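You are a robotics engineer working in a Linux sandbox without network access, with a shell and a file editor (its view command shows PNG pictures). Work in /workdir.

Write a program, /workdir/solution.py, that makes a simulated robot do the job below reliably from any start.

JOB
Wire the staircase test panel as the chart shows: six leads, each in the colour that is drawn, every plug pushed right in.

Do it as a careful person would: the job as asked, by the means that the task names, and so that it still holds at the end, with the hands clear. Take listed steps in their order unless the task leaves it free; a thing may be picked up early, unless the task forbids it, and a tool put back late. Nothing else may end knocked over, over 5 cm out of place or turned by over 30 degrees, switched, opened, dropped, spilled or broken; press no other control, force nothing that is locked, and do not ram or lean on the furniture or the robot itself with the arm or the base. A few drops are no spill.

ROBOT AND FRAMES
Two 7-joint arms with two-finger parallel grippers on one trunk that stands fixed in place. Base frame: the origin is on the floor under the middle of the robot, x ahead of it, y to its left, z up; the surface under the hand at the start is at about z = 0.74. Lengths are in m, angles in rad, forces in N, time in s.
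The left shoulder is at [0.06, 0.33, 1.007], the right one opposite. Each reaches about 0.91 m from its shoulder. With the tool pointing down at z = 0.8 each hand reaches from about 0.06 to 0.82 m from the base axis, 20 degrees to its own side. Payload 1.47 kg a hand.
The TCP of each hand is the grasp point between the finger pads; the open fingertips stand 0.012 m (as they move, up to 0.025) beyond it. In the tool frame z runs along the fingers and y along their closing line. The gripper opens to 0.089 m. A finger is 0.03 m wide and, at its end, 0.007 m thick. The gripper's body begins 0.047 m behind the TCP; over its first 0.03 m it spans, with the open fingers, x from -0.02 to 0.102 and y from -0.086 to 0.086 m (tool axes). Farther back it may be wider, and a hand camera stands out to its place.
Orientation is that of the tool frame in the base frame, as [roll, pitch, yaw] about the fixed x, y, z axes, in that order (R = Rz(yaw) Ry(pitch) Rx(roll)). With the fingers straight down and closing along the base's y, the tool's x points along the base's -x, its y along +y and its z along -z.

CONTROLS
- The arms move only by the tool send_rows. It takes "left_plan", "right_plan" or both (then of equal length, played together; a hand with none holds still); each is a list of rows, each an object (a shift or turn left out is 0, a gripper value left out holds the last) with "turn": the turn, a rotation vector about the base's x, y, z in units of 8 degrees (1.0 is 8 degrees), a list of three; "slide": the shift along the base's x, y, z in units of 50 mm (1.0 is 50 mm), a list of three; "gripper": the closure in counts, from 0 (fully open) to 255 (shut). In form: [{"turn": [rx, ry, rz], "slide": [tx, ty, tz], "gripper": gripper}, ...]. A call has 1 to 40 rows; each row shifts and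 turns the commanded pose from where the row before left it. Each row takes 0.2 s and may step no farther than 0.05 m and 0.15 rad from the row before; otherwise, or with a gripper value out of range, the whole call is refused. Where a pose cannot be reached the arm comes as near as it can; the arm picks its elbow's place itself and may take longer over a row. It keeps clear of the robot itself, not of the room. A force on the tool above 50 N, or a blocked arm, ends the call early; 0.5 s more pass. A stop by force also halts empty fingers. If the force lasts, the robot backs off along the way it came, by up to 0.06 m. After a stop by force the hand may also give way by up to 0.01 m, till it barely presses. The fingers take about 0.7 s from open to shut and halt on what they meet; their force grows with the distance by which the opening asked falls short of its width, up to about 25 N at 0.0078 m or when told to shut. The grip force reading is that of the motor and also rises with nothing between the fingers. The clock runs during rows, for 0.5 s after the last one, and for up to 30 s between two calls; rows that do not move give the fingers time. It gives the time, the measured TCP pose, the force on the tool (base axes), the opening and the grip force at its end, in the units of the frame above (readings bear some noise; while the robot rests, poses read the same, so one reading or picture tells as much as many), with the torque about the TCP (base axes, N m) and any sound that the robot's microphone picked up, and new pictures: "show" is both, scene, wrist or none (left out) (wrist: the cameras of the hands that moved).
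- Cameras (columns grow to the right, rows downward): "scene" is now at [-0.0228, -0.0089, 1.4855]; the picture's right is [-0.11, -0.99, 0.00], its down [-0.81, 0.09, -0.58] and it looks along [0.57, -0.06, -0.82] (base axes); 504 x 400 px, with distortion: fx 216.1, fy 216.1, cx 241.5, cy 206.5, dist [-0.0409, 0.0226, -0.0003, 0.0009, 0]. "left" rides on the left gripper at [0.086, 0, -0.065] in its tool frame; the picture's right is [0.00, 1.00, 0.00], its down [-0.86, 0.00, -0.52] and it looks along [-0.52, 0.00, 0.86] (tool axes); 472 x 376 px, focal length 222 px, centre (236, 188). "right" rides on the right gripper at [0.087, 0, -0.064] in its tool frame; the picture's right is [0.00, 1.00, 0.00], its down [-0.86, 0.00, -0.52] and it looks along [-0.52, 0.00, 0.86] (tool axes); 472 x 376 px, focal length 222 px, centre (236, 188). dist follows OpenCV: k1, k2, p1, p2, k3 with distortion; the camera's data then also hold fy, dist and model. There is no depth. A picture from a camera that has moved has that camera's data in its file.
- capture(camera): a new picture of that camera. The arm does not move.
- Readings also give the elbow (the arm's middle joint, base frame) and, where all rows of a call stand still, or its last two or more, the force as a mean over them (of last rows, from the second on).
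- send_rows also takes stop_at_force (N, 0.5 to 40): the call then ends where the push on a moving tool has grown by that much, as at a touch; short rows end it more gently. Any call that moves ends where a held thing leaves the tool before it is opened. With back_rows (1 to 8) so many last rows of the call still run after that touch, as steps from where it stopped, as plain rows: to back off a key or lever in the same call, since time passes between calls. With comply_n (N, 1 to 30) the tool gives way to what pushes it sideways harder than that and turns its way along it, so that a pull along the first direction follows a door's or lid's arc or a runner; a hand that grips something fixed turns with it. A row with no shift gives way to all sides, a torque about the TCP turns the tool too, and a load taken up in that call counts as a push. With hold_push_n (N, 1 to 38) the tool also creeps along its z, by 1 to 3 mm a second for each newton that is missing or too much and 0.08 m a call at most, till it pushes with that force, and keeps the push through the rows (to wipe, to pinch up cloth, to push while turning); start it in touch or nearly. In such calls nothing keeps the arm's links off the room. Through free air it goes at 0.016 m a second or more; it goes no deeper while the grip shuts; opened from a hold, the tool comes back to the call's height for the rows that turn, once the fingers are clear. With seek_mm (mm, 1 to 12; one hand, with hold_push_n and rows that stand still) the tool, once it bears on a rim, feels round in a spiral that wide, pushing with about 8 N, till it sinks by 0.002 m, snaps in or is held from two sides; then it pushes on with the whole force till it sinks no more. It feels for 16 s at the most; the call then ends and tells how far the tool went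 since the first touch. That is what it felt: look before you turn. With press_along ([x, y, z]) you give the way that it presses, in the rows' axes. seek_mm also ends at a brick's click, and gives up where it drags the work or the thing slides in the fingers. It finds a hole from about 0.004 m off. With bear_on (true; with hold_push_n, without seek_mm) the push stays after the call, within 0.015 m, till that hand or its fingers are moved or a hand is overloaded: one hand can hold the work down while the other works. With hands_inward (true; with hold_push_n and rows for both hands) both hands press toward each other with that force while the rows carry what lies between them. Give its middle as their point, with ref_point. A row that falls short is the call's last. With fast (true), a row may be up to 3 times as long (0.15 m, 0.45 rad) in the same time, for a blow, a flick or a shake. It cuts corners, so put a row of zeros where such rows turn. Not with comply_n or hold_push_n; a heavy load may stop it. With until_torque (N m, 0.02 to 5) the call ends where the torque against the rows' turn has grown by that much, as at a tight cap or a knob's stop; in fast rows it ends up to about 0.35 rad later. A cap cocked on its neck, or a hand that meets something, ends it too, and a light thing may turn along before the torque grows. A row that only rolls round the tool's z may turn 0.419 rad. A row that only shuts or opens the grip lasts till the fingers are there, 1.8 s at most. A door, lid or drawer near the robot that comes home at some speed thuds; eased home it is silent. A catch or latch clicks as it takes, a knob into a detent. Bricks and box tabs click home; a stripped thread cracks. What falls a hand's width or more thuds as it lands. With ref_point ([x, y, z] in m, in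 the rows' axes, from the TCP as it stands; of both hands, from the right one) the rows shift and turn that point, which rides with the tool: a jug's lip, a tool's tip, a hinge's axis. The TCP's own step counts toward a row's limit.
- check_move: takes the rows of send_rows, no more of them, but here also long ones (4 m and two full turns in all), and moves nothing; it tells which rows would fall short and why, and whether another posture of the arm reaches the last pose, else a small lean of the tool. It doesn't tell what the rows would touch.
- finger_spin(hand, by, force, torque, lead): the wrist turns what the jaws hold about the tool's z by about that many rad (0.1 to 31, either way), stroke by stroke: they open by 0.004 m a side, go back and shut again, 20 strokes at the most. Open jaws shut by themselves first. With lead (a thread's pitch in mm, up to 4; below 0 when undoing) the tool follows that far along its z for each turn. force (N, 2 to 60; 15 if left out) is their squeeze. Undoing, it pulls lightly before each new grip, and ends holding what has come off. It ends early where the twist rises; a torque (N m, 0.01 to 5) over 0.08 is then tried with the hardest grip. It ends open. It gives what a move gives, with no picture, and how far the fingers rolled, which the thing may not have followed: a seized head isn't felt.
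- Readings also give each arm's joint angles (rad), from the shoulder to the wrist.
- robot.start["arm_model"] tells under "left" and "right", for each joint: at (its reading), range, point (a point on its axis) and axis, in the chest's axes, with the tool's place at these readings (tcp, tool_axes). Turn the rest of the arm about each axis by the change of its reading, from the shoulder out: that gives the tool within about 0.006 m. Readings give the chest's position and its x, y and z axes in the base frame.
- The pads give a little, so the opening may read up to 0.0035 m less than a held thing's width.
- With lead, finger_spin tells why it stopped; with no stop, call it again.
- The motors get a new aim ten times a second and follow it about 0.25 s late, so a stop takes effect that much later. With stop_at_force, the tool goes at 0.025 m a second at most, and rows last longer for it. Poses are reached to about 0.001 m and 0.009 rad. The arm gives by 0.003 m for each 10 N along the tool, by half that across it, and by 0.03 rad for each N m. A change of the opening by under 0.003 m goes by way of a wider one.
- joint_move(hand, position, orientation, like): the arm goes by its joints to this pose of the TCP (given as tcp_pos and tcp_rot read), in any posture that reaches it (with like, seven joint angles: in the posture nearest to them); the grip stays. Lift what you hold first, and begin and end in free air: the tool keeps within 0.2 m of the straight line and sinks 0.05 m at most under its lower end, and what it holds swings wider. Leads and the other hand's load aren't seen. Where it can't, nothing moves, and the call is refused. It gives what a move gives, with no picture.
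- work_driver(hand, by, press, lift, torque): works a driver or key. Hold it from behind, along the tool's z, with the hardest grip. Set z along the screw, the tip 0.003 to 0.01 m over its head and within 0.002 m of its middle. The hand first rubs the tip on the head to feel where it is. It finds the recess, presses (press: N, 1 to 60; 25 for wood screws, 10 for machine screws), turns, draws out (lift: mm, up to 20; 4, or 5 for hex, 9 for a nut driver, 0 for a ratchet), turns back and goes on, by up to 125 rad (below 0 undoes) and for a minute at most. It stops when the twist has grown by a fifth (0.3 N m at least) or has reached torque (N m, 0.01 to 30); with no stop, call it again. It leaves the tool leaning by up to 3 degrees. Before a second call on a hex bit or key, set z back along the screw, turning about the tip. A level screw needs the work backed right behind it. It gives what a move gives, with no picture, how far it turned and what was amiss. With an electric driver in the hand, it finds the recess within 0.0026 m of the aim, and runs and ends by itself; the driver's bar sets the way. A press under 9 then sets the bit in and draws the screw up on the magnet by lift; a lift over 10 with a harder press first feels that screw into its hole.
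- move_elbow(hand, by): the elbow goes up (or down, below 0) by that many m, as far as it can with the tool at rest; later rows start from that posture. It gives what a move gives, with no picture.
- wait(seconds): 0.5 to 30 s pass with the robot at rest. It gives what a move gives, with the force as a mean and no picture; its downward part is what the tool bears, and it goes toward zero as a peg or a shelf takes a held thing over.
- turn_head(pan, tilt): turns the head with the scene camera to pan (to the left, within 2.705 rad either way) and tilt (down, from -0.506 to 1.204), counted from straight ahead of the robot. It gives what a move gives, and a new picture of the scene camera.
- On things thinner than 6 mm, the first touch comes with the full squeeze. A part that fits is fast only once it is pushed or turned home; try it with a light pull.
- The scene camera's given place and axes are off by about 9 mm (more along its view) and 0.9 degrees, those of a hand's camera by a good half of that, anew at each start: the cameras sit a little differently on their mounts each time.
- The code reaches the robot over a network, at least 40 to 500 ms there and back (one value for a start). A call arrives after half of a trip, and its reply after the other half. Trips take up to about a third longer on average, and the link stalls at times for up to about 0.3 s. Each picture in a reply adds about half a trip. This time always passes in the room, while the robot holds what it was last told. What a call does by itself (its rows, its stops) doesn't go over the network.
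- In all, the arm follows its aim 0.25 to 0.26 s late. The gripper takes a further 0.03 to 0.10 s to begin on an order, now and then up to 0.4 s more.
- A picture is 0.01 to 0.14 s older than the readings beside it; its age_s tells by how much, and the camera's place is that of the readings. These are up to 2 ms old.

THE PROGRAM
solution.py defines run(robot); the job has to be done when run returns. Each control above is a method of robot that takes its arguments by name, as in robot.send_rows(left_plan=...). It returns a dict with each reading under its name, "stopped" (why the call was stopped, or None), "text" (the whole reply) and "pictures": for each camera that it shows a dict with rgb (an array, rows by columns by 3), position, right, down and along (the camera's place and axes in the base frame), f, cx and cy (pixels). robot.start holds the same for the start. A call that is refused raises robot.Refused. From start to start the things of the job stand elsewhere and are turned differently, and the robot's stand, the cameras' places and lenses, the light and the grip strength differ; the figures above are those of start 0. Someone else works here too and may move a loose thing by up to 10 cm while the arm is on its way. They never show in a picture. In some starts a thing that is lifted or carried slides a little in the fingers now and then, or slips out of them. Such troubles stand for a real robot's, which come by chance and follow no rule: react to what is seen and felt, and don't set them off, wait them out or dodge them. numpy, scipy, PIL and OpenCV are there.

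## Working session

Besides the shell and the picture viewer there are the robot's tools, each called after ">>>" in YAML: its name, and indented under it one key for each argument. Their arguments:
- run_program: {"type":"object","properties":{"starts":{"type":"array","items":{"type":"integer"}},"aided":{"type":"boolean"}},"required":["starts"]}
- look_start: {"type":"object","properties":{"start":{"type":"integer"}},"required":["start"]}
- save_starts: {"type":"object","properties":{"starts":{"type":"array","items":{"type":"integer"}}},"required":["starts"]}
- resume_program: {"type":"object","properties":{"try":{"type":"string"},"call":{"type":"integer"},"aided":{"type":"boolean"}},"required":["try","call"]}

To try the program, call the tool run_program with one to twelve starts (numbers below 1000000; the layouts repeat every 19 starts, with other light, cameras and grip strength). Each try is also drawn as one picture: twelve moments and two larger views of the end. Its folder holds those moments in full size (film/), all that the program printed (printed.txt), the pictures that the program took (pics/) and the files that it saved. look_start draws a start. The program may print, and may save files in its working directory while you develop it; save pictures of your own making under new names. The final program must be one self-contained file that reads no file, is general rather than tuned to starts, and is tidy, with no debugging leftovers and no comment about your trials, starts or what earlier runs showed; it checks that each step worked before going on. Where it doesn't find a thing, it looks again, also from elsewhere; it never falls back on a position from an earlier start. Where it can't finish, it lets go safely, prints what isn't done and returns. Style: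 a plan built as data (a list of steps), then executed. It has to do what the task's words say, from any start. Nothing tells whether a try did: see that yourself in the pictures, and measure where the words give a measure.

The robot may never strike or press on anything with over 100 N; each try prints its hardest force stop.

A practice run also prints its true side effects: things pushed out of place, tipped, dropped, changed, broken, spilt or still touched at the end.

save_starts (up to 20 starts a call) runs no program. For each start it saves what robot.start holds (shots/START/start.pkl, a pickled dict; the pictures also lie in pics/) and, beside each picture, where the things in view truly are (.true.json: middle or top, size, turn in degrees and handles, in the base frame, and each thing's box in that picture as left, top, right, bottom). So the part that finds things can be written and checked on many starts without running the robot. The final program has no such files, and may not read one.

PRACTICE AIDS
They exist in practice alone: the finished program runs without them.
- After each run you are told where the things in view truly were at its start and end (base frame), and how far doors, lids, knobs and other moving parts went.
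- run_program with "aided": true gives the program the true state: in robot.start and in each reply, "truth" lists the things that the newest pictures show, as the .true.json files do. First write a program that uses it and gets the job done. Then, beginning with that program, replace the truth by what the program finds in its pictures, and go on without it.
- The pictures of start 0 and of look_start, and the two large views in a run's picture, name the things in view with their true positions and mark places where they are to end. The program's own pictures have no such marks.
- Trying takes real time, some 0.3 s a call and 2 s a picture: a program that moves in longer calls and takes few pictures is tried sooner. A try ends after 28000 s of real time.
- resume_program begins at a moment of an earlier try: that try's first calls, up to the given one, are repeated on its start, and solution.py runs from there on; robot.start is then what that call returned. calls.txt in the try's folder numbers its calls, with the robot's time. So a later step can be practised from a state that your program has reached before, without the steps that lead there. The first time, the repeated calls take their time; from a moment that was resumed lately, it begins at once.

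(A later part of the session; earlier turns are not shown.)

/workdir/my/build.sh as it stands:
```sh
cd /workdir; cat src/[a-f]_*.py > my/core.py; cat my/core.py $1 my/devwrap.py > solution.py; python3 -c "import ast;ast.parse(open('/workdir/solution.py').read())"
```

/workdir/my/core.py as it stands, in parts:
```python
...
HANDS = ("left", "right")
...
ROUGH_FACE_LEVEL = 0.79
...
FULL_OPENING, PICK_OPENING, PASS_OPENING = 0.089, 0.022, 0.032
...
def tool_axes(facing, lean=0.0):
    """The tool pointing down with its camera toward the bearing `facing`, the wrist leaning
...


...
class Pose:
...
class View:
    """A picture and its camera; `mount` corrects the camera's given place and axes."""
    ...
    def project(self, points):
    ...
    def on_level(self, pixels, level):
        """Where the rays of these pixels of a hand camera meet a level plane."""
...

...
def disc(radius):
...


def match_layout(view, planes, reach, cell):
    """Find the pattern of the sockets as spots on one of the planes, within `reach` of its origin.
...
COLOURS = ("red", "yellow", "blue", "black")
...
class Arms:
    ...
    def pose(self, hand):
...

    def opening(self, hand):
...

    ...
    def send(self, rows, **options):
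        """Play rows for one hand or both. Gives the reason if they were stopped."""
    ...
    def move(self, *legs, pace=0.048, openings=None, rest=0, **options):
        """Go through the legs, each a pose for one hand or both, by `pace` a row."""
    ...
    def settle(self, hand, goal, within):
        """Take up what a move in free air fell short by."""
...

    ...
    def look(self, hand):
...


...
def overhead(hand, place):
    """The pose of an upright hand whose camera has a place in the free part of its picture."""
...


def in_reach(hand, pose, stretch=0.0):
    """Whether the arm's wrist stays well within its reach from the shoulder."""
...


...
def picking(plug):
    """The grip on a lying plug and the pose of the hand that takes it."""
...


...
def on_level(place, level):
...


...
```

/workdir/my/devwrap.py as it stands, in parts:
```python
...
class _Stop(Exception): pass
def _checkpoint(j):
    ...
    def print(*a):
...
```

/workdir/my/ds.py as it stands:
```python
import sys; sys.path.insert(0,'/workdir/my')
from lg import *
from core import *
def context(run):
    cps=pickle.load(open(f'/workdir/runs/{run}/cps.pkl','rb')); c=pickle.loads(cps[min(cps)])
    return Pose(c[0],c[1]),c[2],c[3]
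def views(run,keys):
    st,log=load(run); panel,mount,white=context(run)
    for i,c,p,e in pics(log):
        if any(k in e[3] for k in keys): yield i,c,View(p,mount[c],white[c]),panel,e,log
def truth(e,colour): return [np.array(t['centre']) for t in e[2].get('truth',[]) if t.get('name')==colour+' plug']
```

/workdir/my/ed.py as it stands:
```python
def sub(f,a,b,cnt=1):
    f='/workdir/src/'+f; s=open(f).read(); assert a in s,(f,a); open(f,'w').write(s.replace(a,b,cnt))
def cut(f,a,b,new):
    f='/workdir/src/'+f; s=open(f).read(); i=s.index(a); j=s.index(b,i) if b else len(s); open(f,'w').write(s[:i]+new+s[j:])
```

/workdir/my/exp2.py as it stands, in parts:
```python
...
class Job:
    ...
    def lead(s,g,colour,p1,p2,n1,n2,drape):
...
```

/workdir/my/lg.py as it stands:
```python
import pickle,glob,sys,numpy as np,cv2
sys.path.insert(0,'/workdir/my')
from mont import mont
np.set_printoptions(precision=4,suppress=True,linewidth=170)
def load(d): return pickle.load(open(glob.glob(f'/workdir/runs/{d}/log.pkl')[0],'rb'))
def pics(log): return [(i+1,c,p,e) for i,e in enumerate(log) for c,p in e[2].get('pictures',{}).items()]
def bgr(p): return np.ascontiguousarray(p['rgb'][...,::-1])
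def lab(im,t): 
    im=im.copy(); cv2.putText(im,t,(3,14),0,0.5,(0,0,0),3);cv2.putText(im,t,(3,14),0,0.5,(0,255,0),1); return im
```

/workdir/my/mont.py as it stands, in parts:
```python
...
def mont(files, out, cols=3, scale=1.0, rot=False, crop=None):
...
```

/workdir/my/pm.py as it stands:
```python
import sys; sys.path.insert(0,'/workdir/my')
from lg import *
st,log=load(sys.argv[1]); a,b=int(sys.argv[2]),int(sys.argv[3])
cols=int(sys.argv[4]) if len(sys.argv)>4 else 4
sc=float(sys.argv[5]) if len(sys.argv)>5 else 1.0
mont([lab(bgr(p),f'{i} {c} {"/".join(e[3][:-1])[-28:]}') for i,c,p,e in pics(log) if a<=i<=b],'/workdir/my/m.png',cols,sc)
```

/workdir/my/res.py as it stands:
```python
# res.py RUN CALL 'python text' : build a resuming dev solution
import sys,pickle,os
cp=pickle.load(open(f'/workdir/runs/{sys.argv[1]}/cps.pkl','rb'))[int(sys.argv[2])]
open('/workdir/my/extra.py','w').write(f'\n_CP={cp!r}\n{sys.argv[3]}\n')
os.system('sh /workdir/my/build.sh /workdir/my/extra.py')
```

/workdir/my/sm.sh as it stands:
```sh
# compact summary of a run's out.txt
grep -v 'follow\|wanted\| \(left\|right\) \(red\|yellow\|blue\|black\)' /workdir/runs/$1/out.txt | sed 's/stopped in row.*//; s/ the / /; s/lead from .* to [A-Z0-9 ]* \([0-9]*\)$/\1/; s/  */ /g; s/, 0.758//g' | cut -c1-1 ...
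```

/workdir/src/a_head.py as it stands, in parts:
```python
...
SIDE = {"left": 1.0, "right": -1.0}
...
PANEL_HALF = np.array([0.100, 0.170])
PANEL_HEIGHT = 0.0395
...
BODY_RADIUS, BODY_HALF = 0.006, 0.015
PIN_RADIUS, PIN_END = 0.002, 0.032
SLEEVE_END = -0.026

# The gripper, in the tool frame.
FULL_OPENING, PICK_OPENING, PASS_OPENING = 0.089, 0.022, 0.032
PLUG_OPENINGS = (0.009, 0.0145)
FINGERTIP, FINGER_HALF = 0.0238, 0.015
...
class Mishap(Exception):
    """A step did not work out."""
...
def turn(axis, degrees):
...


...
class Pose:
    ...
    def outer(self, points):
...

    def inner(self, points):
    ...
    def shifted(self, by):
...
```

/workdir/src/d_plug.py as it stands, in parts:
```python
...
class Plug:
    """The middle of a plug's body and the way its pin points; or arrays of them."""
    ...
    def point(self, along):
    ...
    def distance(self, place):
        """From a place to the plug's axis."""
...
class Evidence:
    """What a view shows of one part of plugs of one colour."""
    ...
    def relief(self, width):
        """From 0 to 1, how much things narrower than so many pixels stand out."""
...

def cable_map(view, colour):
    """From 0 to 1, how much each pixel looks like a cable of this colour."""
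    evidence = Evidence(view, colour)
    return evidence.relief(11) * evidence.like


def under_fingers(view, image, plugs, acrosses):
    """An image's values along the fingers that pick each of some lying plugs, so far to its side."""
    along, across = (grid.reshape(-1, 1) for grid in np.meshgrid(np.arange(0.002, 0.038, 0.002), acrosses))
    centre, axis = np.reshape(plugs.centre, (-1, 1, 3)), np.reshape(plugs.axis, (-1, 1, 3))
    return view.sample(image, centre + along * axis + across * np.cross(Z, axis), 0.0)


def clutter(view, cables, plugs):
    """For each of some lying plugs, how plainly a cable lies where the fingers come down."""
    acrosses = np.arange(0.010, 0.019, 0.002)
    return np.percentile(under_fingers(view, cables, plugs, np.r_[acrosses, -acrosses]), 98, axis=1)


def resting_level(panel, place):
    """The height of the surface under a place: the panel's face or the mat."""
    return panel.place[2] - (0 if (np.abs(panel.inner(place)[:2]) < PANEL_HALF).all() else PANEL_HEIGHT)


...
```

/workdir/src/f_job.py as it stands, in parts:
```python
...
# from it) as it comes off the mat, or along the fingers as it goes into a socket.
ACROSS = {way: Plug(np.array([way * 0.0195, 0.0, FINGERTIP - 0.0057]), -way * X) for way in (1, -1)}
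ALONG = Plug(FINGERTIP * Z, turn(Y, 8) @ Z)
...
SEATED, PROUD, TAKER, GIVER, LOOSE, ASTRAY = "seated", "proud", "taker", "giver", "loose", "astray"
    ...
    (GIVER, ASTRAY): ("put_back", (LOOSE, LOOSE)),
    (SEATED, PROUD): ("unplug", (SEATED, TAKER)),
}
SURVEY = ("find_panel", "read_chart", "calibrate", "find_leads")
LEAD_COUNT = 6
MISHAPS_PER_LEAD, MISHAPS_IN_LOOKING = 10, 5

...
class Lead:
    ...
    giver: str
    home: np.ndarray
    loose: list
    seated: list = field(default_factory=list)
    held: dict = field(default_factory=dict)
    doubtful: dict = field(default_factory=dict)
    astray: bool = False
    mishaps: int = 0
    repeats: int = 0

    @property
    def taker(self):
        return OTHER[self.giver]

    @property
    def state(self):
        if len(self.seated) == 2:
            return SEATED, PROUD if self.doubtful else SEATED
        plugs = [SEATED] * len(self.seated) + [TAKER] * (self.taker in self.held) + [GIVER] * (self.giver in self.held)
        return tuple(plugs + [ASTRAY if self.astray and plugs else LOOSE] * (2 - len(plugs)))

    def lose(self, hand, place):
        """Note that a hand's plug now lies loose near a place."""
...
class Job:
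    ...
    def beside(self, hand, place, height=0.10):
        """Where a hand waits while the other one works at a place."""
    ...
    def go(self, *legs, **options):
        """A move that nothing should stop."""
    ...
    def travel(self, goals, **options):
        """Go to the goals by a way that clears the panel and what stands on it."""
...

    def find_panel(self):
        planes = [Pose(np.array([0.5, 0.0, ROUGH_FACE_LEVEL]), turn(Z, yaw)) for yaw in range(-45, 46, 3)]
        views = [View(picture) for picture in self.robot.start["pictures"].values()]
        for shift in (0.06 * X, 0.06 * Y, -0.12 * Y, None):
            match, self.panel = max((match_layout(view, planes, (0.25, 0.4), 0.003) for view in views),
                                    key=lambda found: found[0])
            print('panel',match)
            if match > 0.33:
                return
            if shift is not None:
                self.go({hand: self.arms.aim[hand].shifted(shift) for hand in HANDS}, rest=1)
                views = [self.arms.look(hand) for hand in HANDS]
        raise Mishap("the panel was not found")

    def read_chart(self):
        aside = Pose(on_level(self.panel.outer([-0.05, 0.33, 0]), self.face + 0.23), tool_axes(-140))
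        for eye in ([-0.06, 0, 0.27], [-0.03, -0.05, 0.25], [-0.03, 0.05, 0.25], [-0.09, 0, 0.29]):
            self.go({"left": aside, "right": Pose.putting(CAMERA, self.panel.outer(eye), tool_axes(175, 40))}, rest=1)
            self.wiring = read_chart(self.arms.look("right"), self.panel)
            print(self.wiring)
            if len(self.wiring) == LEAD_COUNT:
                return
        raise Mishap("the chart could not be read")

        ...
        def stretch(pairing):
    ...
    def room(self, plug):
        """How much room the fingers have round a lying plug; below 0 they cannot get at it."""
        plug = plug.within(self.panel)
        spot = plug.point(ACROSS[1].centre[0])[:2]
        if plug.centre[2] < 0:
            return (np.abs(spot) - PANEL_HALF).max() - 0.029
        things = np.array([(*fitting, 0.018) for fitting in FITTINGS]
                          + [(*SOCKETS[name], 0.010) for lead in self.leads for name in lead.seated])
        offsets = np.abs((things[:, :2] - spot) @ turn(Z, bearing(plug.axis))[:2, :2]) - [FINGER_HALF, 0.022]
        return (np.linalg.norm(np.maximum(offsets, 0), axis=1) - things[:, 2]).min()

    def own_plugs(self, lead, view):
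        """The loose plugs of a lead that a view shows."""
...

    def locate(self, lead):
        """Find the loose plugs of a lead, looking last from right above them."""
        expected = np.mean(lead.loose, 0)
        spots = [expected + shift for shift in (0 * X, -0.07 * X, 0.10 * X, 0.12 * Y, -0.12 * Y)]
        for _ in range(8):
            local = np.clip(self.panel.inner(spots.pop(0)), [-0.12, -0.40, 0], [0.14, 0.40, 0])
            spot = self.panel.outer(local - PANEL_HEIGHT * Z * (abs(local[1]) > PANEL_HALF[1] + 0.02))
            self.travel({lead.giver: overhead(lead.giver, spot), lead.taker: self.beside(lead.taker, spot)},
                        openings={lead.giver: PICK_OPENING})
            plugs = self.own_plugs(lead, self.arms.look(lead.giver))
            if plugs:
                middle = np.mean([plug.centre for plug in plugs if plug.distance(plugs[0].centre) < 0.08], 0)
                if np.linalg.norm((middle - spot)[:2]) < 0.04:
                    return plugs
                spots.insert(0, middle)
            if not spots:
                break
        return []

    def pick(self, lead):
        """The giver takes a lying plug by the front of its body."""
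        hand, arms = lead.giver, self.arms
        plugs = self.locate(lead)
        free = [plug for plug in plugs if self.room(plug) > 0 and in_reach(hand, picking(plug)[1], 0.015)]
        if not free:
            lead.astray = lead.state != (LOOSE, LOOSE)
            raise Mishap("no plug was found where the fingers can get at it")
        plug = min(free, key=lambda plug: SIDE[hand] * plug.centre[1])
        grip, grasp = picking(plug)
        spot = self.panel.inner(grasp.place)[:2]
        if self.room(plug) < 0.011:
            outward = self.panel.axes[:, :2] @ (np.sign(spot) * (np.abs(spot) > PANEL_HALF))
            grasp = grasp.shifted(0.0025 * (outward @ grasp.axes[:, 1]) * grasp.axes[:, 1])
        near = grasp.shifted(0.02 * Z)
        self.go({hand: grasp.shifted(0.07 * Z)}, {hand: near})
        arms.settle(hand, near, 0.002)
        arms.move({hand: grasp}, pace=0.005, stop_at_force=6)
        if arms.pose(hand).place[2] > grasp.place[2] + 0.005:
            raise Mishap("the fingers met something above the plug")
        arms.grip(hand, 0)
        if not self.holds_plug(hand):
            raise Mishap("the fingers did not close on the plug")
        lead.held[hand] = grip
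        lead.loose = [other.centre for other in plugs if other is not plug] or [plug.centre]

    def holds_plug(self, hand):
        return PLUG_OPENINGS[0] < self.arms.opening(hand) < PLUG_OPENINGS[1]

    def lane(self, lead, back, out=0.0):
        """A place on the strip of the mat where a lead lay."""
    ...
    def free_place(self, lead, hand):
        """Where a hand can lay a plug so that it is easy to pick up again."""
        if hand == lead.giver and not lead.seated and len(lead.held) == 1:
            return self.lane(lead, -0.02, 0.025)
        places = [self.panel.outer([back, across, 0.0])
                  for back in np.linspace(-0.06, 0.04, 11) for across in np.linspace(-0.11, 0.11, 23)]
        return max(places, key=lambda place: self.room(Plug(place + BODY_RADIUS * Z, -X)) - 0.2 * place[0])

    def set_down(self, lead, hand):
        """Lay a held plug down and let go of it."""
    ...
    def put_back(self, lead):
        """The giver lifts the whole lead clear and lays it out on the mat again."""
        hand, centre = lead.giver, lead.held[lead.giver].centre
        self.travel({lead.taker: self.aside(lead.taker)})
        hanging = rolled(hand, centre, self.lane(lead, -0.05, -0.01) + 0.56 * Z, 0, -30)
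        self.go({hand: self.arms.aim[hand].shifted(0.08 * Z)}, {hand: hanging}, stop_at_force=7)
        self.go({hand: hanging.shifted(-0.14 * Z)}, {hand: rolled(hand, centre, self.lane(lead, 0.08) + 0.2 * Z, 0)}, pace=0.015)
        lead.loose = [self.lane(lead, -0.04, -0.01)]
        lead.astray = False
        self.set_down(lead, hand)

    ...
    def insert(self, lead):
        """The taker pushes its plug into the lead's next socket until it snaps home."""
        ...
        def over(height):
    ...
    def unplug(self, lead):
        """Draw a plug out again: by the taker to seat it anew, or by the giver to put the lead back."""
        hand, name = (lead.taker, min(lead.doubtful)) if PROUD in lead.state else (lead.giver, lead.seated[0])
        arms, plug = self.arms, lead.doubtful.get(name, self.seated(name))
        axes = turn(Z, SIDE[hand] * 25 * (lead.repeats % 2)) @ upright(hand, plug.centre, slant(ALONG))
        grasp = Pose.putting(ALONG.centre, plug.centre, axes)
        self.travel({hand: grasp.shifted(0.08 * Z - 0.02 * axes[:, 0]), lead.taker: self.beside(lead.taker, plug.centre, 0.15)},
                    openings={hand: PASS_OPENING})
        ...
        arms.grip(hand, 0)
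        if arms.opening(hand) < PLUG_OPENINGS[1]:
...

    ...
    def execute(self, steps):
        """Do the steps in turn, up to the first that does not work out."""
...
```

```bash
cd /workdir/my && python3 - <<'E'
from ed import *
cut('d_plug.py','def cable_map','def under_fingers','''def cable_map(view, colours):
    """From 0 to 1, how much each pixel looks like a cable of one of these colours."""
    return np.max([item.relief(11) * item.like for item in (Evidence(view, colour) for colour in colours)], 0)


''')
cut('d_plug.py','def clutter','def resting_level','''def lies_clear(view, cables, plugs):
    """For each of some lying plugs, whether no cable lies where the fingers come down."""
    acrosses = np.arange(0.010, 0.019, 0.002)
    return np.percentile(under_fingers(view, cables, plugs, np.r_[acrosses, -acrosses]), 98, axis=1) < 0.5


''')
s=open('/workdir/src/d_plug.py').read()
s+='''

def free_stretches(view, colour, cables, panel):
    """Straight stretches of cable under the camera that lie clear, each as a plug picked there."""
    own = cable_map(view, [colour])
    smooth = cv2.GaussianBlur(own, (0, 0), 2)
    stretches = []
    for pixel in np.argwhere((smooth > 0.4) & (smooth >= cv2.dilate(smooth, disc(3)) - 0.01))[::3, ::-1]:
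        level = resting_level(panel, view.on_level(pixel, panel.place[2]))
        place = view.on_level(pixel, level + BODY_RADIUS)
        axes = np.array([turn(Z, yaw) @ X for yaw in range(90, 270, 6)])
        trials = Plug(place - PICK_POINT * axes, axes)
        cover = under_fingers(view, own, trials, [0.0]).mean(1) * lies_clear(view, cables, trials)
        if cover.max() > 0.55 and np.linalg.norm((place - view.pose.place)[:2]) < 0.1:
            stretches.append(Plug(trials.centre[cover.argmax()], axes[cover.argmax()]))
    return stretches
'''
open('/workdir/src/d_plug.py','w').write(s)
sub('a_head.py','SLEEVE_END = -0.026\n','SLEEVE_END = -0.026\nPICK_POINT = 0.0195\n')
f='f_job.py'
sub(f,'np.array([way * 0.0195, 0.0, FINGERTIP - 0.0057])','np.array([way * PICK_POINT, 0.0, FINGERTIP - 0.005])')
sub(f,'''    (SEATED, PROUD):''','''    (ASTRAY, ASTRAY): ("gather", (GIVER, ASTRAY)),
    (SEATED, PROUD):''')
sub(f,'ASTRAY if self.astray and plugs else','ASTRAY if self.astray else')
sub(f,'plug.point(ACROSS[1].centre[0])','plug.point(PICK_POINT)')
cut(f,'    def locate(self','    def holds_plug','''    def look_down(self, lead, place):
        """Look with the giver from above a place. Gives the view and the place that it is over."""
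        local = np.clip(self.panel.inner(place), [-0.12, -0.40, 0], [0.14, 0.40, 0])
        place = self.panel.outer(local - PANEL_HEIGHT * Z * (abs(local[1]) > PANEL_HALF[1] + 0.02))
        self.travel({lead.giver: overhead(lead.giver, place),
                     lead.taker: self.beside(lead.taker, place, 0.19 if lead.repeats else 0.10)},
                    openings={lead.giver: PICK_OPENING})
        return self.arms.look(lead.giver), place

    def locate(self, lead):
        """Find the loose plugs of a lead. Gives them and the view from right above them."""
        expected = np.mean(lead.loose, 0)
        spots = [expected + shift for shift in (0 * X, -0.07 * X, 0.10 * X, 0.12 * Y, -0.12 * Y)]
        for _ in range(8):
            view, spot = self.look_down(lead, spots.pop(0))
            plugs = self.own_plugs(lead, view)
            if plugs:
                lead.loose = [plug.centre for plug in plugs]
                middle = np.mean([plug.centre for plug in plugs if plug.distance(plugs[0].centre) < 0.12], 0)
                if np.linalg.norm((middle - spot)[:2]) < 0.04:
                    return plugs, view
                spots.insert(0, middle)
            if not spots:
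                break
        return [], view

    def cables(self, lead, view, place):
        """The map of the cables that may lie near a place. Only moved leads can lie on the panel,
        whose print looks like black cable."""
        on_mat = resting_level(self.panel, place) < self.face
        return cable_map(view, {other.colour for other in self.leads if on_mat or other.seated or other is lead})

    def can_reach(self, hand, plug):
        return self.room(plug) > 0 and in_reach(hand, picking(plug)[1], 0.015)

    def pinch(self, hand, plug):
        """Come down on a lying plug and shut the fingers. Gives the grip."""
        arms = self.arms
        grip, grasp = picking(plug)
        spot = self.panel.inner(grasp.place)[:2]
        by_wall = plug.centre[2] < self.face and self.room(plug) < 0.011
        if by_wall:
            outward = self.panel.axes[:, :2] @ (np.sign(spot) * (np.abs(spot) > PANEL_HALF))
            grasp = grasp.shifted(0.0025 * (outward @ grasp.axes[:, 1]) * grasp.axes[:, 1])
        near = grasp.shifted(0.025 * Z)
        self.go({hand: grasp.shifted(0.08 * Z)}, {hand: near})
        arms.settle(hand, near, 0.002)
        stopped = arms.move({hand: grasp}, pace=0.005, stop_at_force=5)
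        if arms.pose(hand).place[2] > grasp.place[2] + (0.004 if by_wall else 0.0025):
            raise Mishap("the fingers met something on their way down")
        arms.grip(hand, 0)
        return grip

    def pick(self, lead):
        """The giver takes a lying plug by the front of its body."""
        hand = lead.giver
        plugs, view = self.locate(lead)
        free = [plug for plug in plugs
                if self.can_reach(hand, plug) and lies_clear(view, self.cables(lead, view, plug.centre), plug).all()]
        if not free or lead.repeats >= 3:
            lead.astray = not plugs or lead.repeats > 0
            raise Mishap("no plug was found where the fingers can get at it")
        plug = min(free, key=lambda plug: SIDE[hand] * plug.centre[1])
        grip = self.pinch(hand, plug)
        if not self.holds_plug(hand):
            raise Mishap("the fingers did not close on the plug")
        lead.held[hand] = grip
        lead.loose = [other.centre for other in plugs if other is not plug] or [plug.centre]

    def gather(self, lead):
        """The giver takes a lead by its cable, as it cannot get at the plugs."""
        hand, end = lead.giver, lead.loose[lead.mishaps % len(lead.loose)]
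        lead.astray = False
        view, spot = self.look_down(lead, end + 0.03 * X)
        stretches = [stretch for stretch in free_stretches(view, lead.colour, self.cables(lead, view, spot), self.panel)
                     if self.can_reach(hand, stretch)]
        if not stretches:
            raise Mishap("no free stretch of the cable was found")
        grip = self.pinch(hand, min(stretches, key=lambda stretch: abs(np.linalg.norm(stretch.point(PICK_POINT) - end) - 0.06)))
        if not 0.001 < self.arms.opening(hand) < PLUG_OPENINGS[1]:
            raise Mishap("the fingers did not close on the cable")
        lead.held[hand], lead.astray = grip, True

''')
sub(f,'        stopped = arms.move({hand: grasp}, pace','        arms.move({hand: grasp}, pace')
sub(f,'return self.lane(lead, -0.02, 0.025)','return self.lane(lead, 0.05, 0.025)')
sub(f,'self.lane(lead, -0.05, -0.01) + 0.56','self.lane(lead, -0.09, -0.01) + 0.56')
sub(f,'self.lane(lead, 0.08) + 0.2 * Z','self.lane(lead, 0.07) + 0.2 * Z')
sub(f,'lead.loose = [self.lane(lead, -0.04, -0.01)]','lead.loose = [self.lane(lead, -0.06, -0.01)]')
E
sed -n '/def execute/,$p' ../src/f_job.py
```

```text
    def execute(self, steps):
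        """Do the steps in turn, up to the first that does not work out."""
        for step in steps:
            print('STEP', step.action, step.lead, round(self.arms.readings['time_s']))
            _checkpoint(self)
            try:
                if step.lead:
                    getattr(self, step.action)(step.lead)
                    step.lead.repeats = 0
                else:
                    getattr(self, step.action)()
                    self.done.add(step.action)
            except (Mishap, self.robot.Refused) as mishap:
                print('MISHAP', step.action, mishap)
                if step.lead:
                    self.recover(step.lead)
                else:
                    self.mishaps += 1
                return

    def recover(self, lead):
        """After a mishap, find out which hands still hold a plug and free the others. Plugs are laid
        down if the same step keeps failing."""
        arms = self.arms
        lead.mishaps += 1
        lead.repeats += 1
        arms.send({hand: [{}] * 4 for hand in HANDS})
        for hand in HANDS:
            if hand in lead.held and not self.holds_plug(hand):
                lead.lose(hand, arms.pose(hand).place)
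            if hand not in lead.held:
                arms.grip(hand, PASS_OPENING)
                arms.move({hand: arms.aim[hand].shifted(-0.04 * arms.aim[hand].axes[:, 2])}, stop_at_force=6)
        if lead.repeats >= 3 or lead.mishaps >= MISHAPS_PER_LEAD:
            for hand in list(lead.held):
                try:
                    self.set_down(lead, hand)
                except (Mishap, self.robot.Refused):
                    arms.grip(hand, PASS_OPENING)
                    lead.lose(hand, arms.pose(hand).place)

    def undone(self):
        """What is not done, in words."""
        if not self.done.issuperset(SURVEY):
            return ["no lead is plugged in: the panel or its chart could not be made out"]
        wired = [set(lead.seated) for lead in self.leads if not lead.doubtful]
        return ([f"the {colour} lead from {a} to {b}" for colour, a, b in self.wiring if {a, b} not in wired]
                + ["the last look at the plugs"] * ("inspect" not in self.done))


def run(robot):
    job = Job(robot)
    while steps := job.plan():
        job.execute(steps)
    for item in job.undone():
        print("Not done:", item)
```

```bash
cd /workdir/my && python3 - <<'E'
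from ed import *
f='f_job.py'
sub(f,'    repeats: int = 0\n','    failing: list = field(default_factory=list)\n')
sub(f,'0.19 if lead.repeats else','0.19 if lead.failing else')
sub(f,'''        if not free or lead.repeats >= 3:
            lead.astray = not plugs or lead.repeats > 0
''','''        if not free:
            lead.astray = not plugs or "pick" in lead.failing
''')
sub(f,'(lead.repeats % 2)','(lead.failing.count("unplug") % 2)')
cut(f,'    def execute(self','    def undone','''    def execute(self, steps):
        """Do the steps in turn, up to the first that does not work out."""
        for step in steps:
            print('STEP', step.action, step.lead, round(self.arms.readings['time_s']))
            _checkpoint(self)
            try:
                if step.lead:
                    getattr(self, step.action)(step.lead)
                    step.lead.failing.clear()
                else:
                    getattr(self, step.action)()
                    self.done.add(step.action)
            except (Mishap, self.robot.Refused) as mishap:
                print('MISHAP', step.action, mishap)
                self.recover(step)
                return

    def recover(self, step):
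        """After a mishap, find out which hands still hold a plug and free the others. If a step keeps
        failing, the lead is taken up in another way."""
        arms, lead = self.arms, step.lead
        if not lead:
            self.mishaps += 1
            if step.action in SURVEY:
                self.done.clear()
            return
        lead.mishaps += 1
        lead.failing.append(step.action)
        arms.send({hand: [{}] * 4 for hand in HANDS})
        for hand in HANDS:
            if hand in lead.held and not self.holds_plug(hand):
                lead.lose(hand, arms.pose(hand).place)
            if hand not in lead.held:
                arms.grip(hand, PASS_OPENING)
                arms.move({hand: arms.aim[hand].shifted(-0.04 * arms.aim[hand].axes[:, 2])},
                          openings={hand: PASS_OPENING}, stop_at_force=6)
                if arms.opening(hand) < PICK_OPENING:
                    self.mishaps, lead.mishaps = MISHAPS_OTHERWISE, MISHAPS_PER_LEAD
        stuck = lead.failing.count(step.action) % 3 == 0
        if stuck and step.action == "pick" and lead.mishaps < MISHAPS_PER_LEAD:
            lead.astray = True
        elif stuck or lead.mishaps >= MISHAPS_PER_LEAD:
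            self.let_go(lead)

    def let_go(self, lead):
        for hand in list(lead.held):
            try:
                self.set_down(lead, hand)
            except (Mishap, self.robot.Refused):
                self.arms.grip(hand, PASS_OPENING)
                lead.lose(hand, self.arms.pose(hand).place)

''')
sub(f,'MISHAPS_IN_LOOKING','MISHAPS_OTHERWISE',9)
cut(f,'    def find_panel(self','    def read_chart','''    def find_panel(self):
        """Find roughly where the panel stands."""
        planes = [Pose(np.array([0.5, 0.0, ROUGH_FACE_LEVEL]), turn(Z, yaw)) for yaw in range(-45, 46, 3)]
        for shift in ([] if self.mishaps else [None]) + [0.04 * X, 0.06 * Y, -0.10 * Y]:
            if shift is None:
                views = [View(picture) for picture in self.robot.start["pictures"].values()]
            else:
                self.go({hand: Pose(self.robot.start[f"{hand}_tcp_pos"] + shift, tool_axes(-SIDE[hand] * 90))
                         for hand in HANDS}, openings=dict.fromkeys(HANDS, FULL_OPENING), rest=1)
                views = [self.arms.look(hand) for hand in HANDS]
            match, self.panel = max((match_layout(view, planes, (0.25, 0.4), 0.003) for view in views),
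                                    key=lambda found: found[0])
            print('panel',match)
            if match > 0.33:
                return
        raise Mishap("the panel was not found")

''')
E
sh build.sh; cat > t14.py <<'E'
from ds import *
import time
ims=[]
for run,ids,col in (('013_start7',(18,84,95),'black'),('012_start7',(23,),'yellow'),('012_start7',(23,),'blue'),('010_start3',(204,),'black')):
  for i,c,v,panel,e,log in views(run,('locate',)):
    if i in ids:
        t=time.time(); S=free_stretches(v,col,cable_map(v,COLOURS),panel); im=bgr(v.picture)
        for s in S: cv2.line(im,*[tuple(v.project(s.point(a)).round().astype(int).tolist()) for a in(0.012,0.027)],(0,255,0),1)
        ims.append(lab(im[:240],f'{len(S)} {time.time()-t:.1f}s'))
mont(ims,'/workdir/my/m.png',3,0.9)
E
export OMP_NUM_THREADS=1 OPENBLAS_NUM_THREADS=1; timeout 550 python3 t14.py
```

```text
(no output)
```

View /workdir/my/m.png

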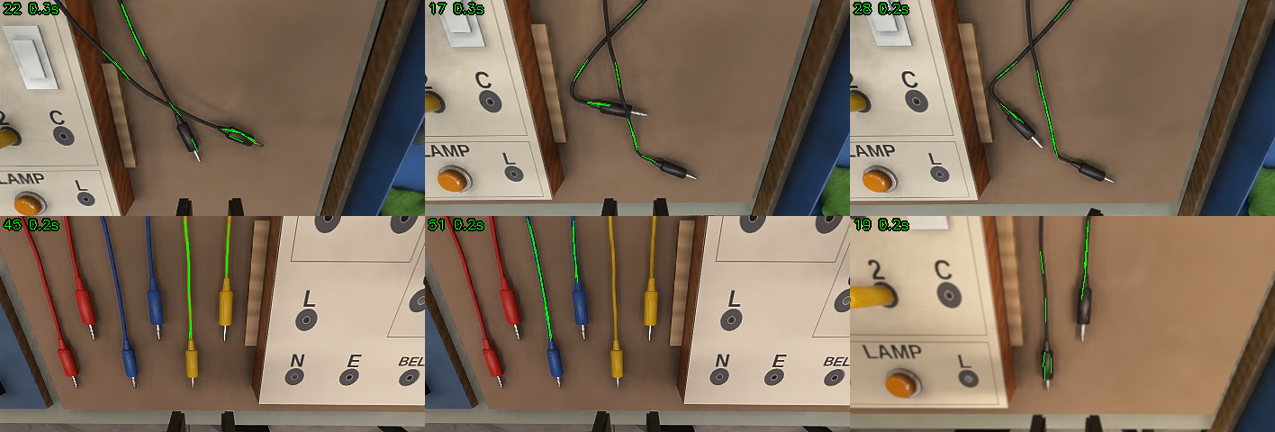

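```bash
cd /workdir/my && python3 - <<'E'
from ed import *
sub('d_plug.py','def lies_clear(view, cables, plugs):','def lies_clear(view, cables, plugs, radius=BODY_RADIUS):')
sub('d_plug.py','np.arange(0.010, 0.019, 0.002)','np.arange(radius + 0.004, 0.019, 0.002)')
sub('d_plug.py','lies_clear(view, cables, trials)','lies_clear(view, cables, trials, CABLE_RADIUS)')
sub('a_head.py','SLEEVE_END = -0.026\n','SLEEVE_END, CABLE_RADIUS = -0.026, 0.002\n')
E
python3 res.py 012_start7 198 "_FAULTS=[('black',(TAKER,GIVER),'insert/carry','left'),('black',(TAKER,GIVER),'insert/carry','right')]
def _HOOK(j):
    l=j.leads[4]
    if not j.robot.log and not l.astray:
        l.astray=True; j.execute([Step('gather',l),Step('put_back',l)])
    if l.state==(SEATED,SEATED) or l.mishaps>6: raise _Stop"
```

```text
(no output)
```

>>> resume_program:
  try: "012_start7"
  call: 198
  aided: true

```text
start 7: the program crashed; ended at 451 s after 0 calls; force stops 0; side effects: none; picture: runs/014_start7/film.png
truly, at the start (base frame, m): red test lead middle [0.638, 0.3, 0.754]; red plug middle [0.493, 0.314, 0.758], turned -90.0 degrees; red plug middle [0.548, 0.28, 0.758], turned -90.0 degrees; red test lead middle [0.639, -0.34, 0.754]; red plug middle [0.494, -0.326, 0.758], turned -90.0 degrees; red plug middle [0.549, -0.36, 0.758], turned -90.0 degrees; yellow test lead middle [0.638, 0.168, 0.754]; yellow plug middle [0.493, 0.182, 0.758], turned -90.0 degrees; yellow plug middle [0.548, 0.148, 0.758], turned -90.0 degrees; yellow test lead middle [0.638, -0.404, 0.754]; yellow plug middle [0.494, -0.39, 0.758], turned -90.0 degrees; yellow plug middle [0.549, -0.424, 0.758], turned -90.0 degrees; blue test lead middle [0.638, 0.234, 0.754]; blue plug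 middle [0.493, 0.248, 0.758], turned -90.0 degrees; blue plug middle [0.548, 0.214, 0.758], turned -90.0 degrees; black test lead middle [0.639, -0.274, 0.754]
truly, at the end (base frame, m): red test lead middle [0.652, -0.002, 0.834]; red plug middle [0.562, 0.0, 0.804], turned -148.0 degrees; red plug middle [0.612, 0.035, 0.804], turned -135.0 degrees; red test lead middle [0.618, 0.038, 0.871]; red plug middle [0.612, 0.085, 0.803], turned -90.0 degrees; red plug middle [0.547, 0.085, 0.804], turned -2.0 degrees; yellow test lead middle [0.678, -0.123, 0.832]; yellow plug middle [0.612, -0.045, 0.804], turned -136.0 degrees; yellow plug middle [0.612, -0.15, 0.804], turned -91.0 degrees; yellow test lead middle [0.625, -0.107, 0.832]; yellow plug middle [0.562, -0.045, 0.804], turned -90.0 degrees; yellow plug middle [0.562, -0.15, 0.804], turned 75.0 degrees; blue test lead middle [0.638, 0.234, 0.754]; blue plug middle [0.493, 0.248, 0.758], turned -90.0 degrees; blue plug middle [0.548, 0.214, 0.758], turned -90.0 degrees; black test lead middle [0.639, -0.274, 0.754]
real 0 cpu 0 began 16:12:27
Traceback (most recent call last):
  File "solution.py", line 1343, in run
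    try: _run(r)
         ~~~~^^^
  File "solution.py", line 1283, in run
    job = Job(robot)
  File "solution.py", line 1334, in _resumed
    j.leads=[Lead(**dict(l,held={h:Plug(*v) for h,v in l['held'].items()})) for l in L]
             ~~~~^^^^^^^^^^^^^^^^^^^^^^^^^^^^^^^^^^^^^^^^^^^^^^^^^^^^^^^^^^
TypeError: Lead.__init__() got an unexpected keyword argument 'repeats'
```

```bash
cd /workdir/my && sed -i "s/Lead(\*\*dict(l,held/Lead(**dict({k:v for k,v in l.items() if k in Lead.__dataclass_fields__},held/" devwrap.py && sh build.sh my/extra.py
```

```text
(no output)
```

>>> resume_program:
  try: "012_start7"
  call: 198
  aided: true

```text
start 7: the program ran to its end; ended at 782 s after 119 calls; force stops 0; side effects: none; picture: runs/015_start7/film.png
truly, at the start (base frame, m): red test lead middle [0.638, 0.3, 0.754]; red plug middle [0.493, 0.314, 0.758], turned -90.0 degrees; red plug middle [0.548, 0.28, 0.758], turned -90.0 degrees; red test lead middle [0.639, -0.34, 0.754]; red plug middle [0.494, -0.326, 0.758], turned -90.0 degrees; red plug middle [0.549, -0.36, 0.758], turned -90.0 degrees; yellow test lead middle [0.638, 0.168, 0.754]; yellow plug middle [0.493, 0.182, 0.758], turned -90.0 degrees; yellow plug middle [0.548, 0.148, 0.758], turned -90.0 degrees; yellow test lead middle [0.638, -0.404, 0.754]; yellow plug middle [0.494, -0.39, 0.758], turned -90.0 degrees; yellow plug middle [0.549, -0.424, 0.758], turned -90.0 degrees; blue test lead middle [0.638, 0.234, 0.754]; blue plug middle [0.493, 0.248, 0.758], turned -90.0 degrees; blue plug middle [0.548, 0.214, 0.758], turned -90.0 degrees; black test lead middle [0.639, -0.274, 0.754]
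truly, at the end (base frame, m): red test lead middle [0.651, -0.002, 0.834]; red plug middle [0.561, 0.0, 0.804], turned -147.0 degrees; red plug middle [0.611, 0.035, 0.804], turned -134.0 degrees; red test lead middle [0.616, 0.037, 0.871]; red plug middle [0.611, 0.085, 0.803], turned -90.0 degrees; red plug middle [0.546, 0.084, 0.804], turned -3.0 degrees; yellow test lead middle [0.679, -0.123, 0.836]; yellow plug middle [0.611, -0.045, 0.804], turned -136.0 degrees; yellow plug middle [0.612, -0.15, 0.804], turned -91.0 degrees; yellow test lead middle [0.625, -0.108, 0.832]; yellow plug middle [0.561, -0.045, 0.804], turned -90.0 degrees; yellow plug middle [0.562, -0.15, 0.804], turned 74.0 degrees; blue test lead middle [0.638, 0.234, 0.754]; blue plug middle [0.493, 0.248, 0.758], turned -90.0 degrees; blue plug middle [0.548, 0.214, 0.758], turned -90.0 degrees; black test lead middle [0.543, 0.015, 0.845]
[32] MISHAP insert injected slip
[36] MISHAP insert injected slip
[43] MISHAP pick no plug was found where the fingers can get at it
[48] MISHAP pick no plug was found where the fingers can get at it
real 973 cpu 14 began 16:13:09
```

```bash
cd /workdir && sh my/sm.sh 015_start7; echo; python3 my/pm.py 015_start7 1 119 5 0.6
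```

```text
[0] pick black 451
[0] gather black 451
[5] put_back black 460 | locate [([0.54, -0.342], 23, 0.8), ([0.534, -0.291], 11, 0.79)]
[17] hand_over black 520 | measure right [-2.8 0. 0.8] -0.0 0.52
[24] pick black 533 | locate [([0.551, -0.359], 3, 0.85)]
[29] insert black 544 | INJECT black ('taker', 'giver') insert/carry left | MISHAP insert injected slip
[33] insert black 553 | INJECT black ('taker', 'giver') insert/carry right | MISHAP insert injected slip
[39] pick black 565 | locate [([0.556, -0.24], 40, 0.75)] | locate [([0.555, -0.239], 45, 0.52)] | MISHAP pick no plug was found where fingers can get at it
[46] pick black 579 | locate [([0.555, -0.239], 42, 0.59)] | MISHAP pick no plug was found where fingers can get at it
[51] insert black 590 | measure left [-1.2 0. 1.1] -7.3 0.6 | push [ 0.3 0.1 -15.5] [0.3, 0.3, 2.1] snap
[60] unplug black 612
[64] put_back black 623
[71] pick black 674 | locate [([0.533, -0.293], -32, 0.78), ([0.606, -0.322], -140, 0.7)]
[77] hand_over black 686 | measure right [-1.7 0. 0.6] -0.2 0.41
[85] pick black 701 | locate [([0.611, -0.291], 4, 0.84)]
[90] insert black 714 | measure left [-1.7 0. -2.4] 4.8 0.54 | push [ 0.4 -1.2 -11.6] [-0.8, 0.5, 0.4] None | push [ 0.4 -0.8 -17.2] [-0.8, 0.3, 25.6] snap None
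[101] hand_over black 745 | measure right [-1.2 0. 0.4] 0.0 0.84
[109] insert black 758 | measure left [-0.7 0. -1.7] 3.5 0.61 | push [ 1. -1.2 -15.3] [-0.2, 0.3, 1.0] snap
[119] pick blue 782
```

View /workdir/my/m.png

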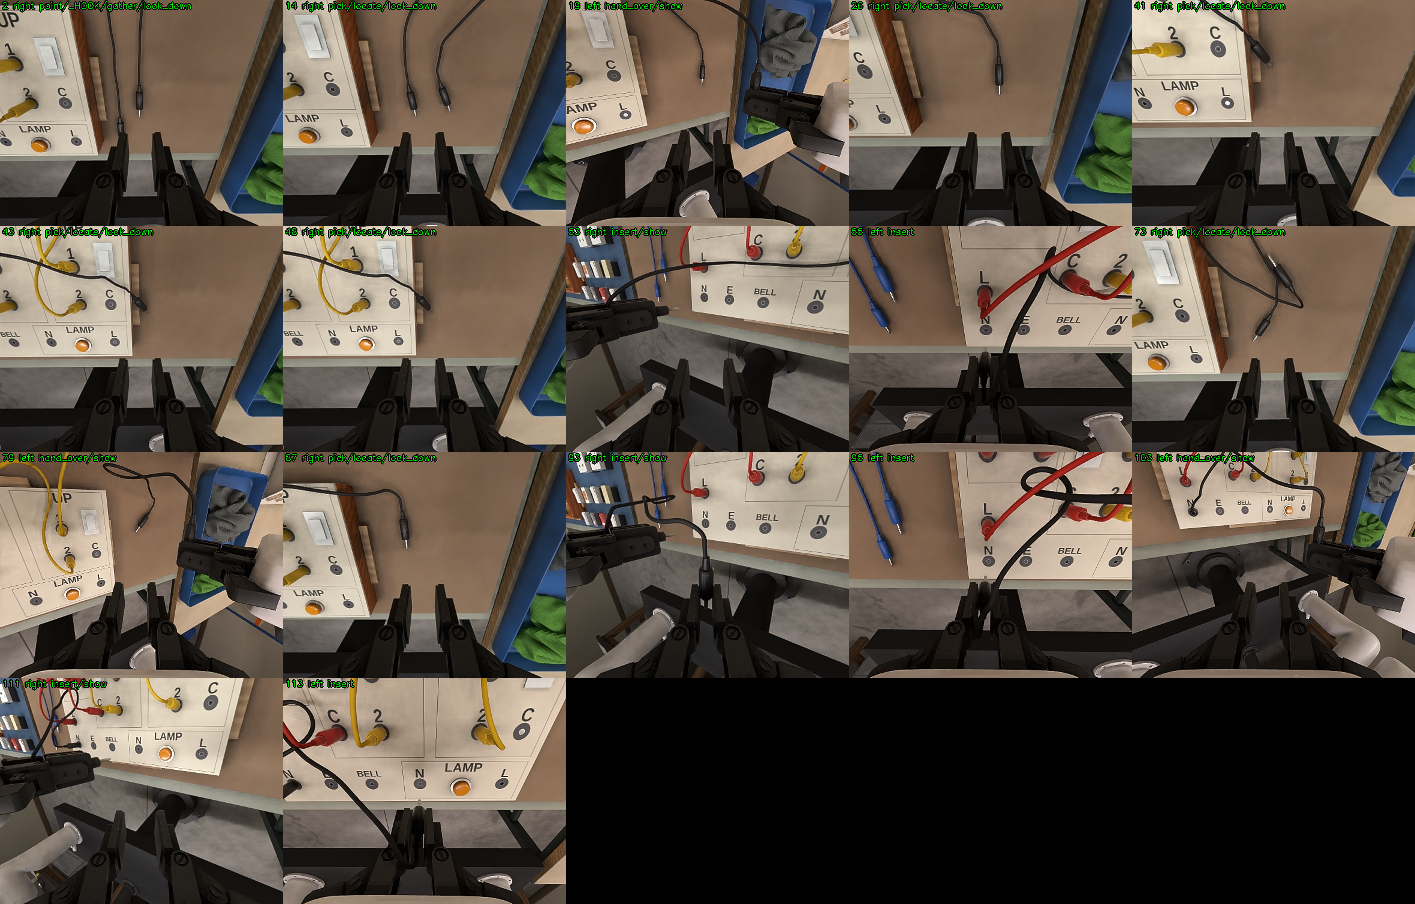

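```bash
cd /workdir && sh my/build.sh && rm -rf my/src_bak2 && cp -r src my/src_bak3
```

```text
(no output)
```

>>> run_program:
  starts: [6,4,24]
  aided: true

```text
start 6: the program ran to its end; ended at 787 s after 399 calls; force stops 0; side effects: none; picture: runs/016_start6/film.png
truly, at the start (base frame, m): red test lead middle [0.488, 0.25, 0.754]; red plug middle [0.343, 0.264, 0.758], turned -90.0 degrees; red plug middle [0.398, 0.23, 0.758], turned -90.0 degrees; red test lead middle [0.489, -0.39, 0.754]; red plug middle [0.344, -0.376, 0.758], turned -90.0 degrees; red plug middle [0.399, -0.41, 0.758], turned -90.0 degrees; yellow test lead middle [0.488, 0.118, 0.754]; yellow plug middle [0.343, 0.132, 0.758], turned -90.0 degrees; yellow plug middle [0.398, 0.098, 0.758], turned -90.0 degrees; yellow test lead middle [0.488, -0.454, 0.754]; yellow plug middle [0.344, -0.44, 0.758], turned -90.0 degrees; yellow plug middle [0.399, -0.474, 0.758], turned -90.0 degrees; blue test lead middle [0.488, 0.183, 0.754]; blue plug middle [0.343, 0.198, 0.758], turned -90.0 degrees; blue plug middle [0.398, 0.164, 0.758], turned -90.0 degrees; black test lead middle [0.489, -0.324, 0.754]
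truly, at the end (base frame, m): red test lead middle [0.507, -0.035, 0.835]; red plug middle [0.412, -0.05, 0.804], turned -179.0 degrees; red plug middle [0.462, -0.015, 0.803], turned -91.0 degrees; red test lead middle [0.477, -0.015, 0.848]; red plug middle [0.462, 0.035, 0.803], turned -90.0 degrees; red plug middle [0.397, 0.035, 0.804], turned -110.0 degrees; yellow test lead middle [0.538, -0.14, 0.801]; yellow plug middle [0.462, -0.095, 0.804], turned -137.0 degrees; yellow plug middle [0.483, -0.131, 0.799], turned 131.0 degrees; yellow test lead middle [0.504, -0.12, 0.823]; yellow plug middle [0.412, -0.095, 0.804], turned -91.0 degrees; yellow plug middle [0.442, -0.168, 0.799], turned -21.0 degrees; blue test lead middle [0.453, -0.227, 0.83]; blue plug middle [0.348, -0.246, 0.804], turned -137.0 degrees; blue plug middle [0.413, -0.245, 0.804], turned -88.0 degrees; black test lead middle [0.414, -0.068, 0.852]
[196] MISHAP insert the plug did not go home in L
[207] MISHAP insert the plug did not go home in L
[218] MISHAP insert the plug did not go home in L
[334] MISHAP inspect not every plug is seen to be right in
[340] MISHAP insert the right hand fell short of its goal
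[344] MISHAP insert the right hand fell short of its goal
[348] MISHAP insert the right hand fell short of its goal
[354] MISHAP pick the left hand fell short of its goal
[360] MISHAP pick the left hand fell short of its goal
[366] MISHAP pick the left hand fell short of its goal
[372] MISHAP unplug the left hand fell short of its goal
[378] MISHAP unplug the left hand fell short of its goal
[384] MISHAP unplug the left hand fell short of its goal
[390] MISHAP unplug the left hand fell short of its goal
[396] MISHAP inspect the left hand fell short of its goal
[397] MISHAP inspect the left hand fell short of its goal
[398] MISHAP inspect the left hand fell short of its goal
[399] MISHAP inspect the left hand fell short of its goal
[399] Not done: the yellow lead from DOWN 1 to UP 1
[399] Not done: the last look at the plugs
real 1680 cpu 26 began 16:32:48

start 4: the program ran to its end; ended at 602 s after 303 calls; force stops 0; side effects: none; picture: runs/016_start4/film.png
truly, at the start (base frame, m): red test lead middle [0.588, 0.3, 0.754]; red plug middle [0.443, 0.314, 0.758], turned -90.0 degrees; red plug middle [0.498, 0.28, 0.758], turned -90.0 degrees; red test lead middle [0.589, -0.34, 0.754]; red plug middle [0.444, -0.326, 0.758], turned -90.0 degrees; red plug middle [0.499, -0.36, 0.758], turned -90.0 degrees; yellow test lead middle [0.588, 0.168, 0.754]; yellow plug middle [0.443, 0.182, 0.758], turned -90.0 degrees; yellow plug middle [0.498, 0.148, 0.758], turned -90.0 degrees; yellow test lead middle [0.588, -0.404, 0.754]; yellow plug middle [0.444, -0.39, 0.758], turned -90.0 degrees; yellow plug middle [0.499, -0.424, 0.758], turned -90.0 degrees; blue test lead middle [0.588, 0.234, 0.754]; blue plug middle [0.443, 0.248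, 0.758], turned -90.0 degrees; blue plug middle [0.498, 0.214, 0.758], turned -90.0 degrees; black test lead middle [0.589, -0.274, 0.754]
truly, at the end (base frame, m): red test lead middle [0.608, 0.024, 0.84]; red plug middle [0.512, 0.0, 0.803], turned -138.0 degrees; red plug middle [0.562, 0.035, 0.804], turned -91.0 degrees; red test lead middle [0.555, 0.022, 0.86]; red plug middle [0.562, 0.085, 0.804], turned -90.0 degrees; red plug middle [0.497, 0.085, 0.804], turned -3.0 degrees; yellow test lead middle [0.628, -0.124, 0.831]; yellow plug middle [0.562, -0.045, 0.804], turned -137.0 degrees; yellow plug middle [0.562, -0.15, 0.803], turned -91.0 degrees; yellow test lead middle [0.578, -0.113, 0.83]; yellow plug middle [0.512, -0.045, 0.804], turned -93.0 degrees; yellow plug middle [0.512, -0.15, 0.804], turned 28.0 degrees; blue test lead middle [0.55, -0.187, 0.833]; blue plug middle [0.448, -0.195, 0.804], turned -160.0 degrees; blue plug middle [0.512, -0.195, 0.804], turned -90.0 degrees; black test lead middle [0.515, -0.005, 0.86]
real 1233 cpu 24 began 16:32:49

start 24: the program ran to its end; ended at 743 s after 350 calls; force stops 0; side effects: none; picture: runs/016_start24/film.png
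truly, at the start (base frame, m): red test lead middle [0.538, 0.25, 0.754]; red plug middle [0.393, 0.264, 0.758], turned -90.0 degrees; red plug middle [0.448, 0.23, 0.758], turned -90.0 degrees; red test lead middle [0.539, -0.39, 0.754]; red plug middle [0.394, -0.376, 0.758], turned -90.0 degrees; red plug middle [0.449, -0.41, 0.758], turned -90.0 degrees; yellow test lead middle [0.538, 0.118, 0.754]; yellow plug middle [0.393, 0.132, 0.758], turned -90.0 degrees; yellow plug middle [0.448, 0.098, 0.758], turned -90.0 degrees; yellow test lead middle [0.538, -0.454, 0.754]; yellow plug middle [0.394, -0.44, 0.758], turned -90.0 degrees; yellow plug middle [0.449, -0.474, 0.758], turned -90.0 degrees; blue test lead middle [0.538, 0.184, 0.754]; blue plug middle [0.393, 0.198, 0.758], turned -90.0 degrees; blue plug middle [0.448, 0.164, 0.758], turned -90.0 degrees; black test lead middle [0.539, -0.324, 0.754]
truly, at the end (base frame, m): red test lead middle [0.555, -0.032, 0.827]; red plug middle [0.462, -0.05, 0.804], turned -133.0 degrees; red plug middle [0.512, -0.015, 0.804], turned -90.0 degrees; red test lead middle [0.503, -0.028, 0.857]; red plug middle [0.512, 0.035, 0.804], turned -88.0 degrees; red plug middle [0.447, 0.035, 0.804], turned -90.0 degrees; yellow test lead middle [0.578, -0.175, 0.834]; yellow plug middle [0.512, -0.095, 0.804], turned -139.0 degrees; yellow plug middle [0.512, -0.2, 0.803], turned -91.0 degrees; yellow test lead middle [0.527, -0.165, 0.831]; yellow plug middle [0.462, -0.095, 0.804], turned -90.0 degrees; yellow plug middle [0.462, -0.2, 0.803], turned 28.0 degrees; blue test lead middle [0.502, -0.24, 0.84]; blue plug middle [0.398, -0.245, 0.804], turned -133.0 degrees; blue plug middle [0.462, -0.245, 0.803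], turned -91.0 degrees; black test lead middle [0.466, -0.055, 0.857]
[203] MISHAP insert the plug did not go home in L
[214] MISHAP insert the plug did not go home in L
[225] MISHAP insert the plug did not go home in L
real 1657 cpu 23 began 16:32:49
```

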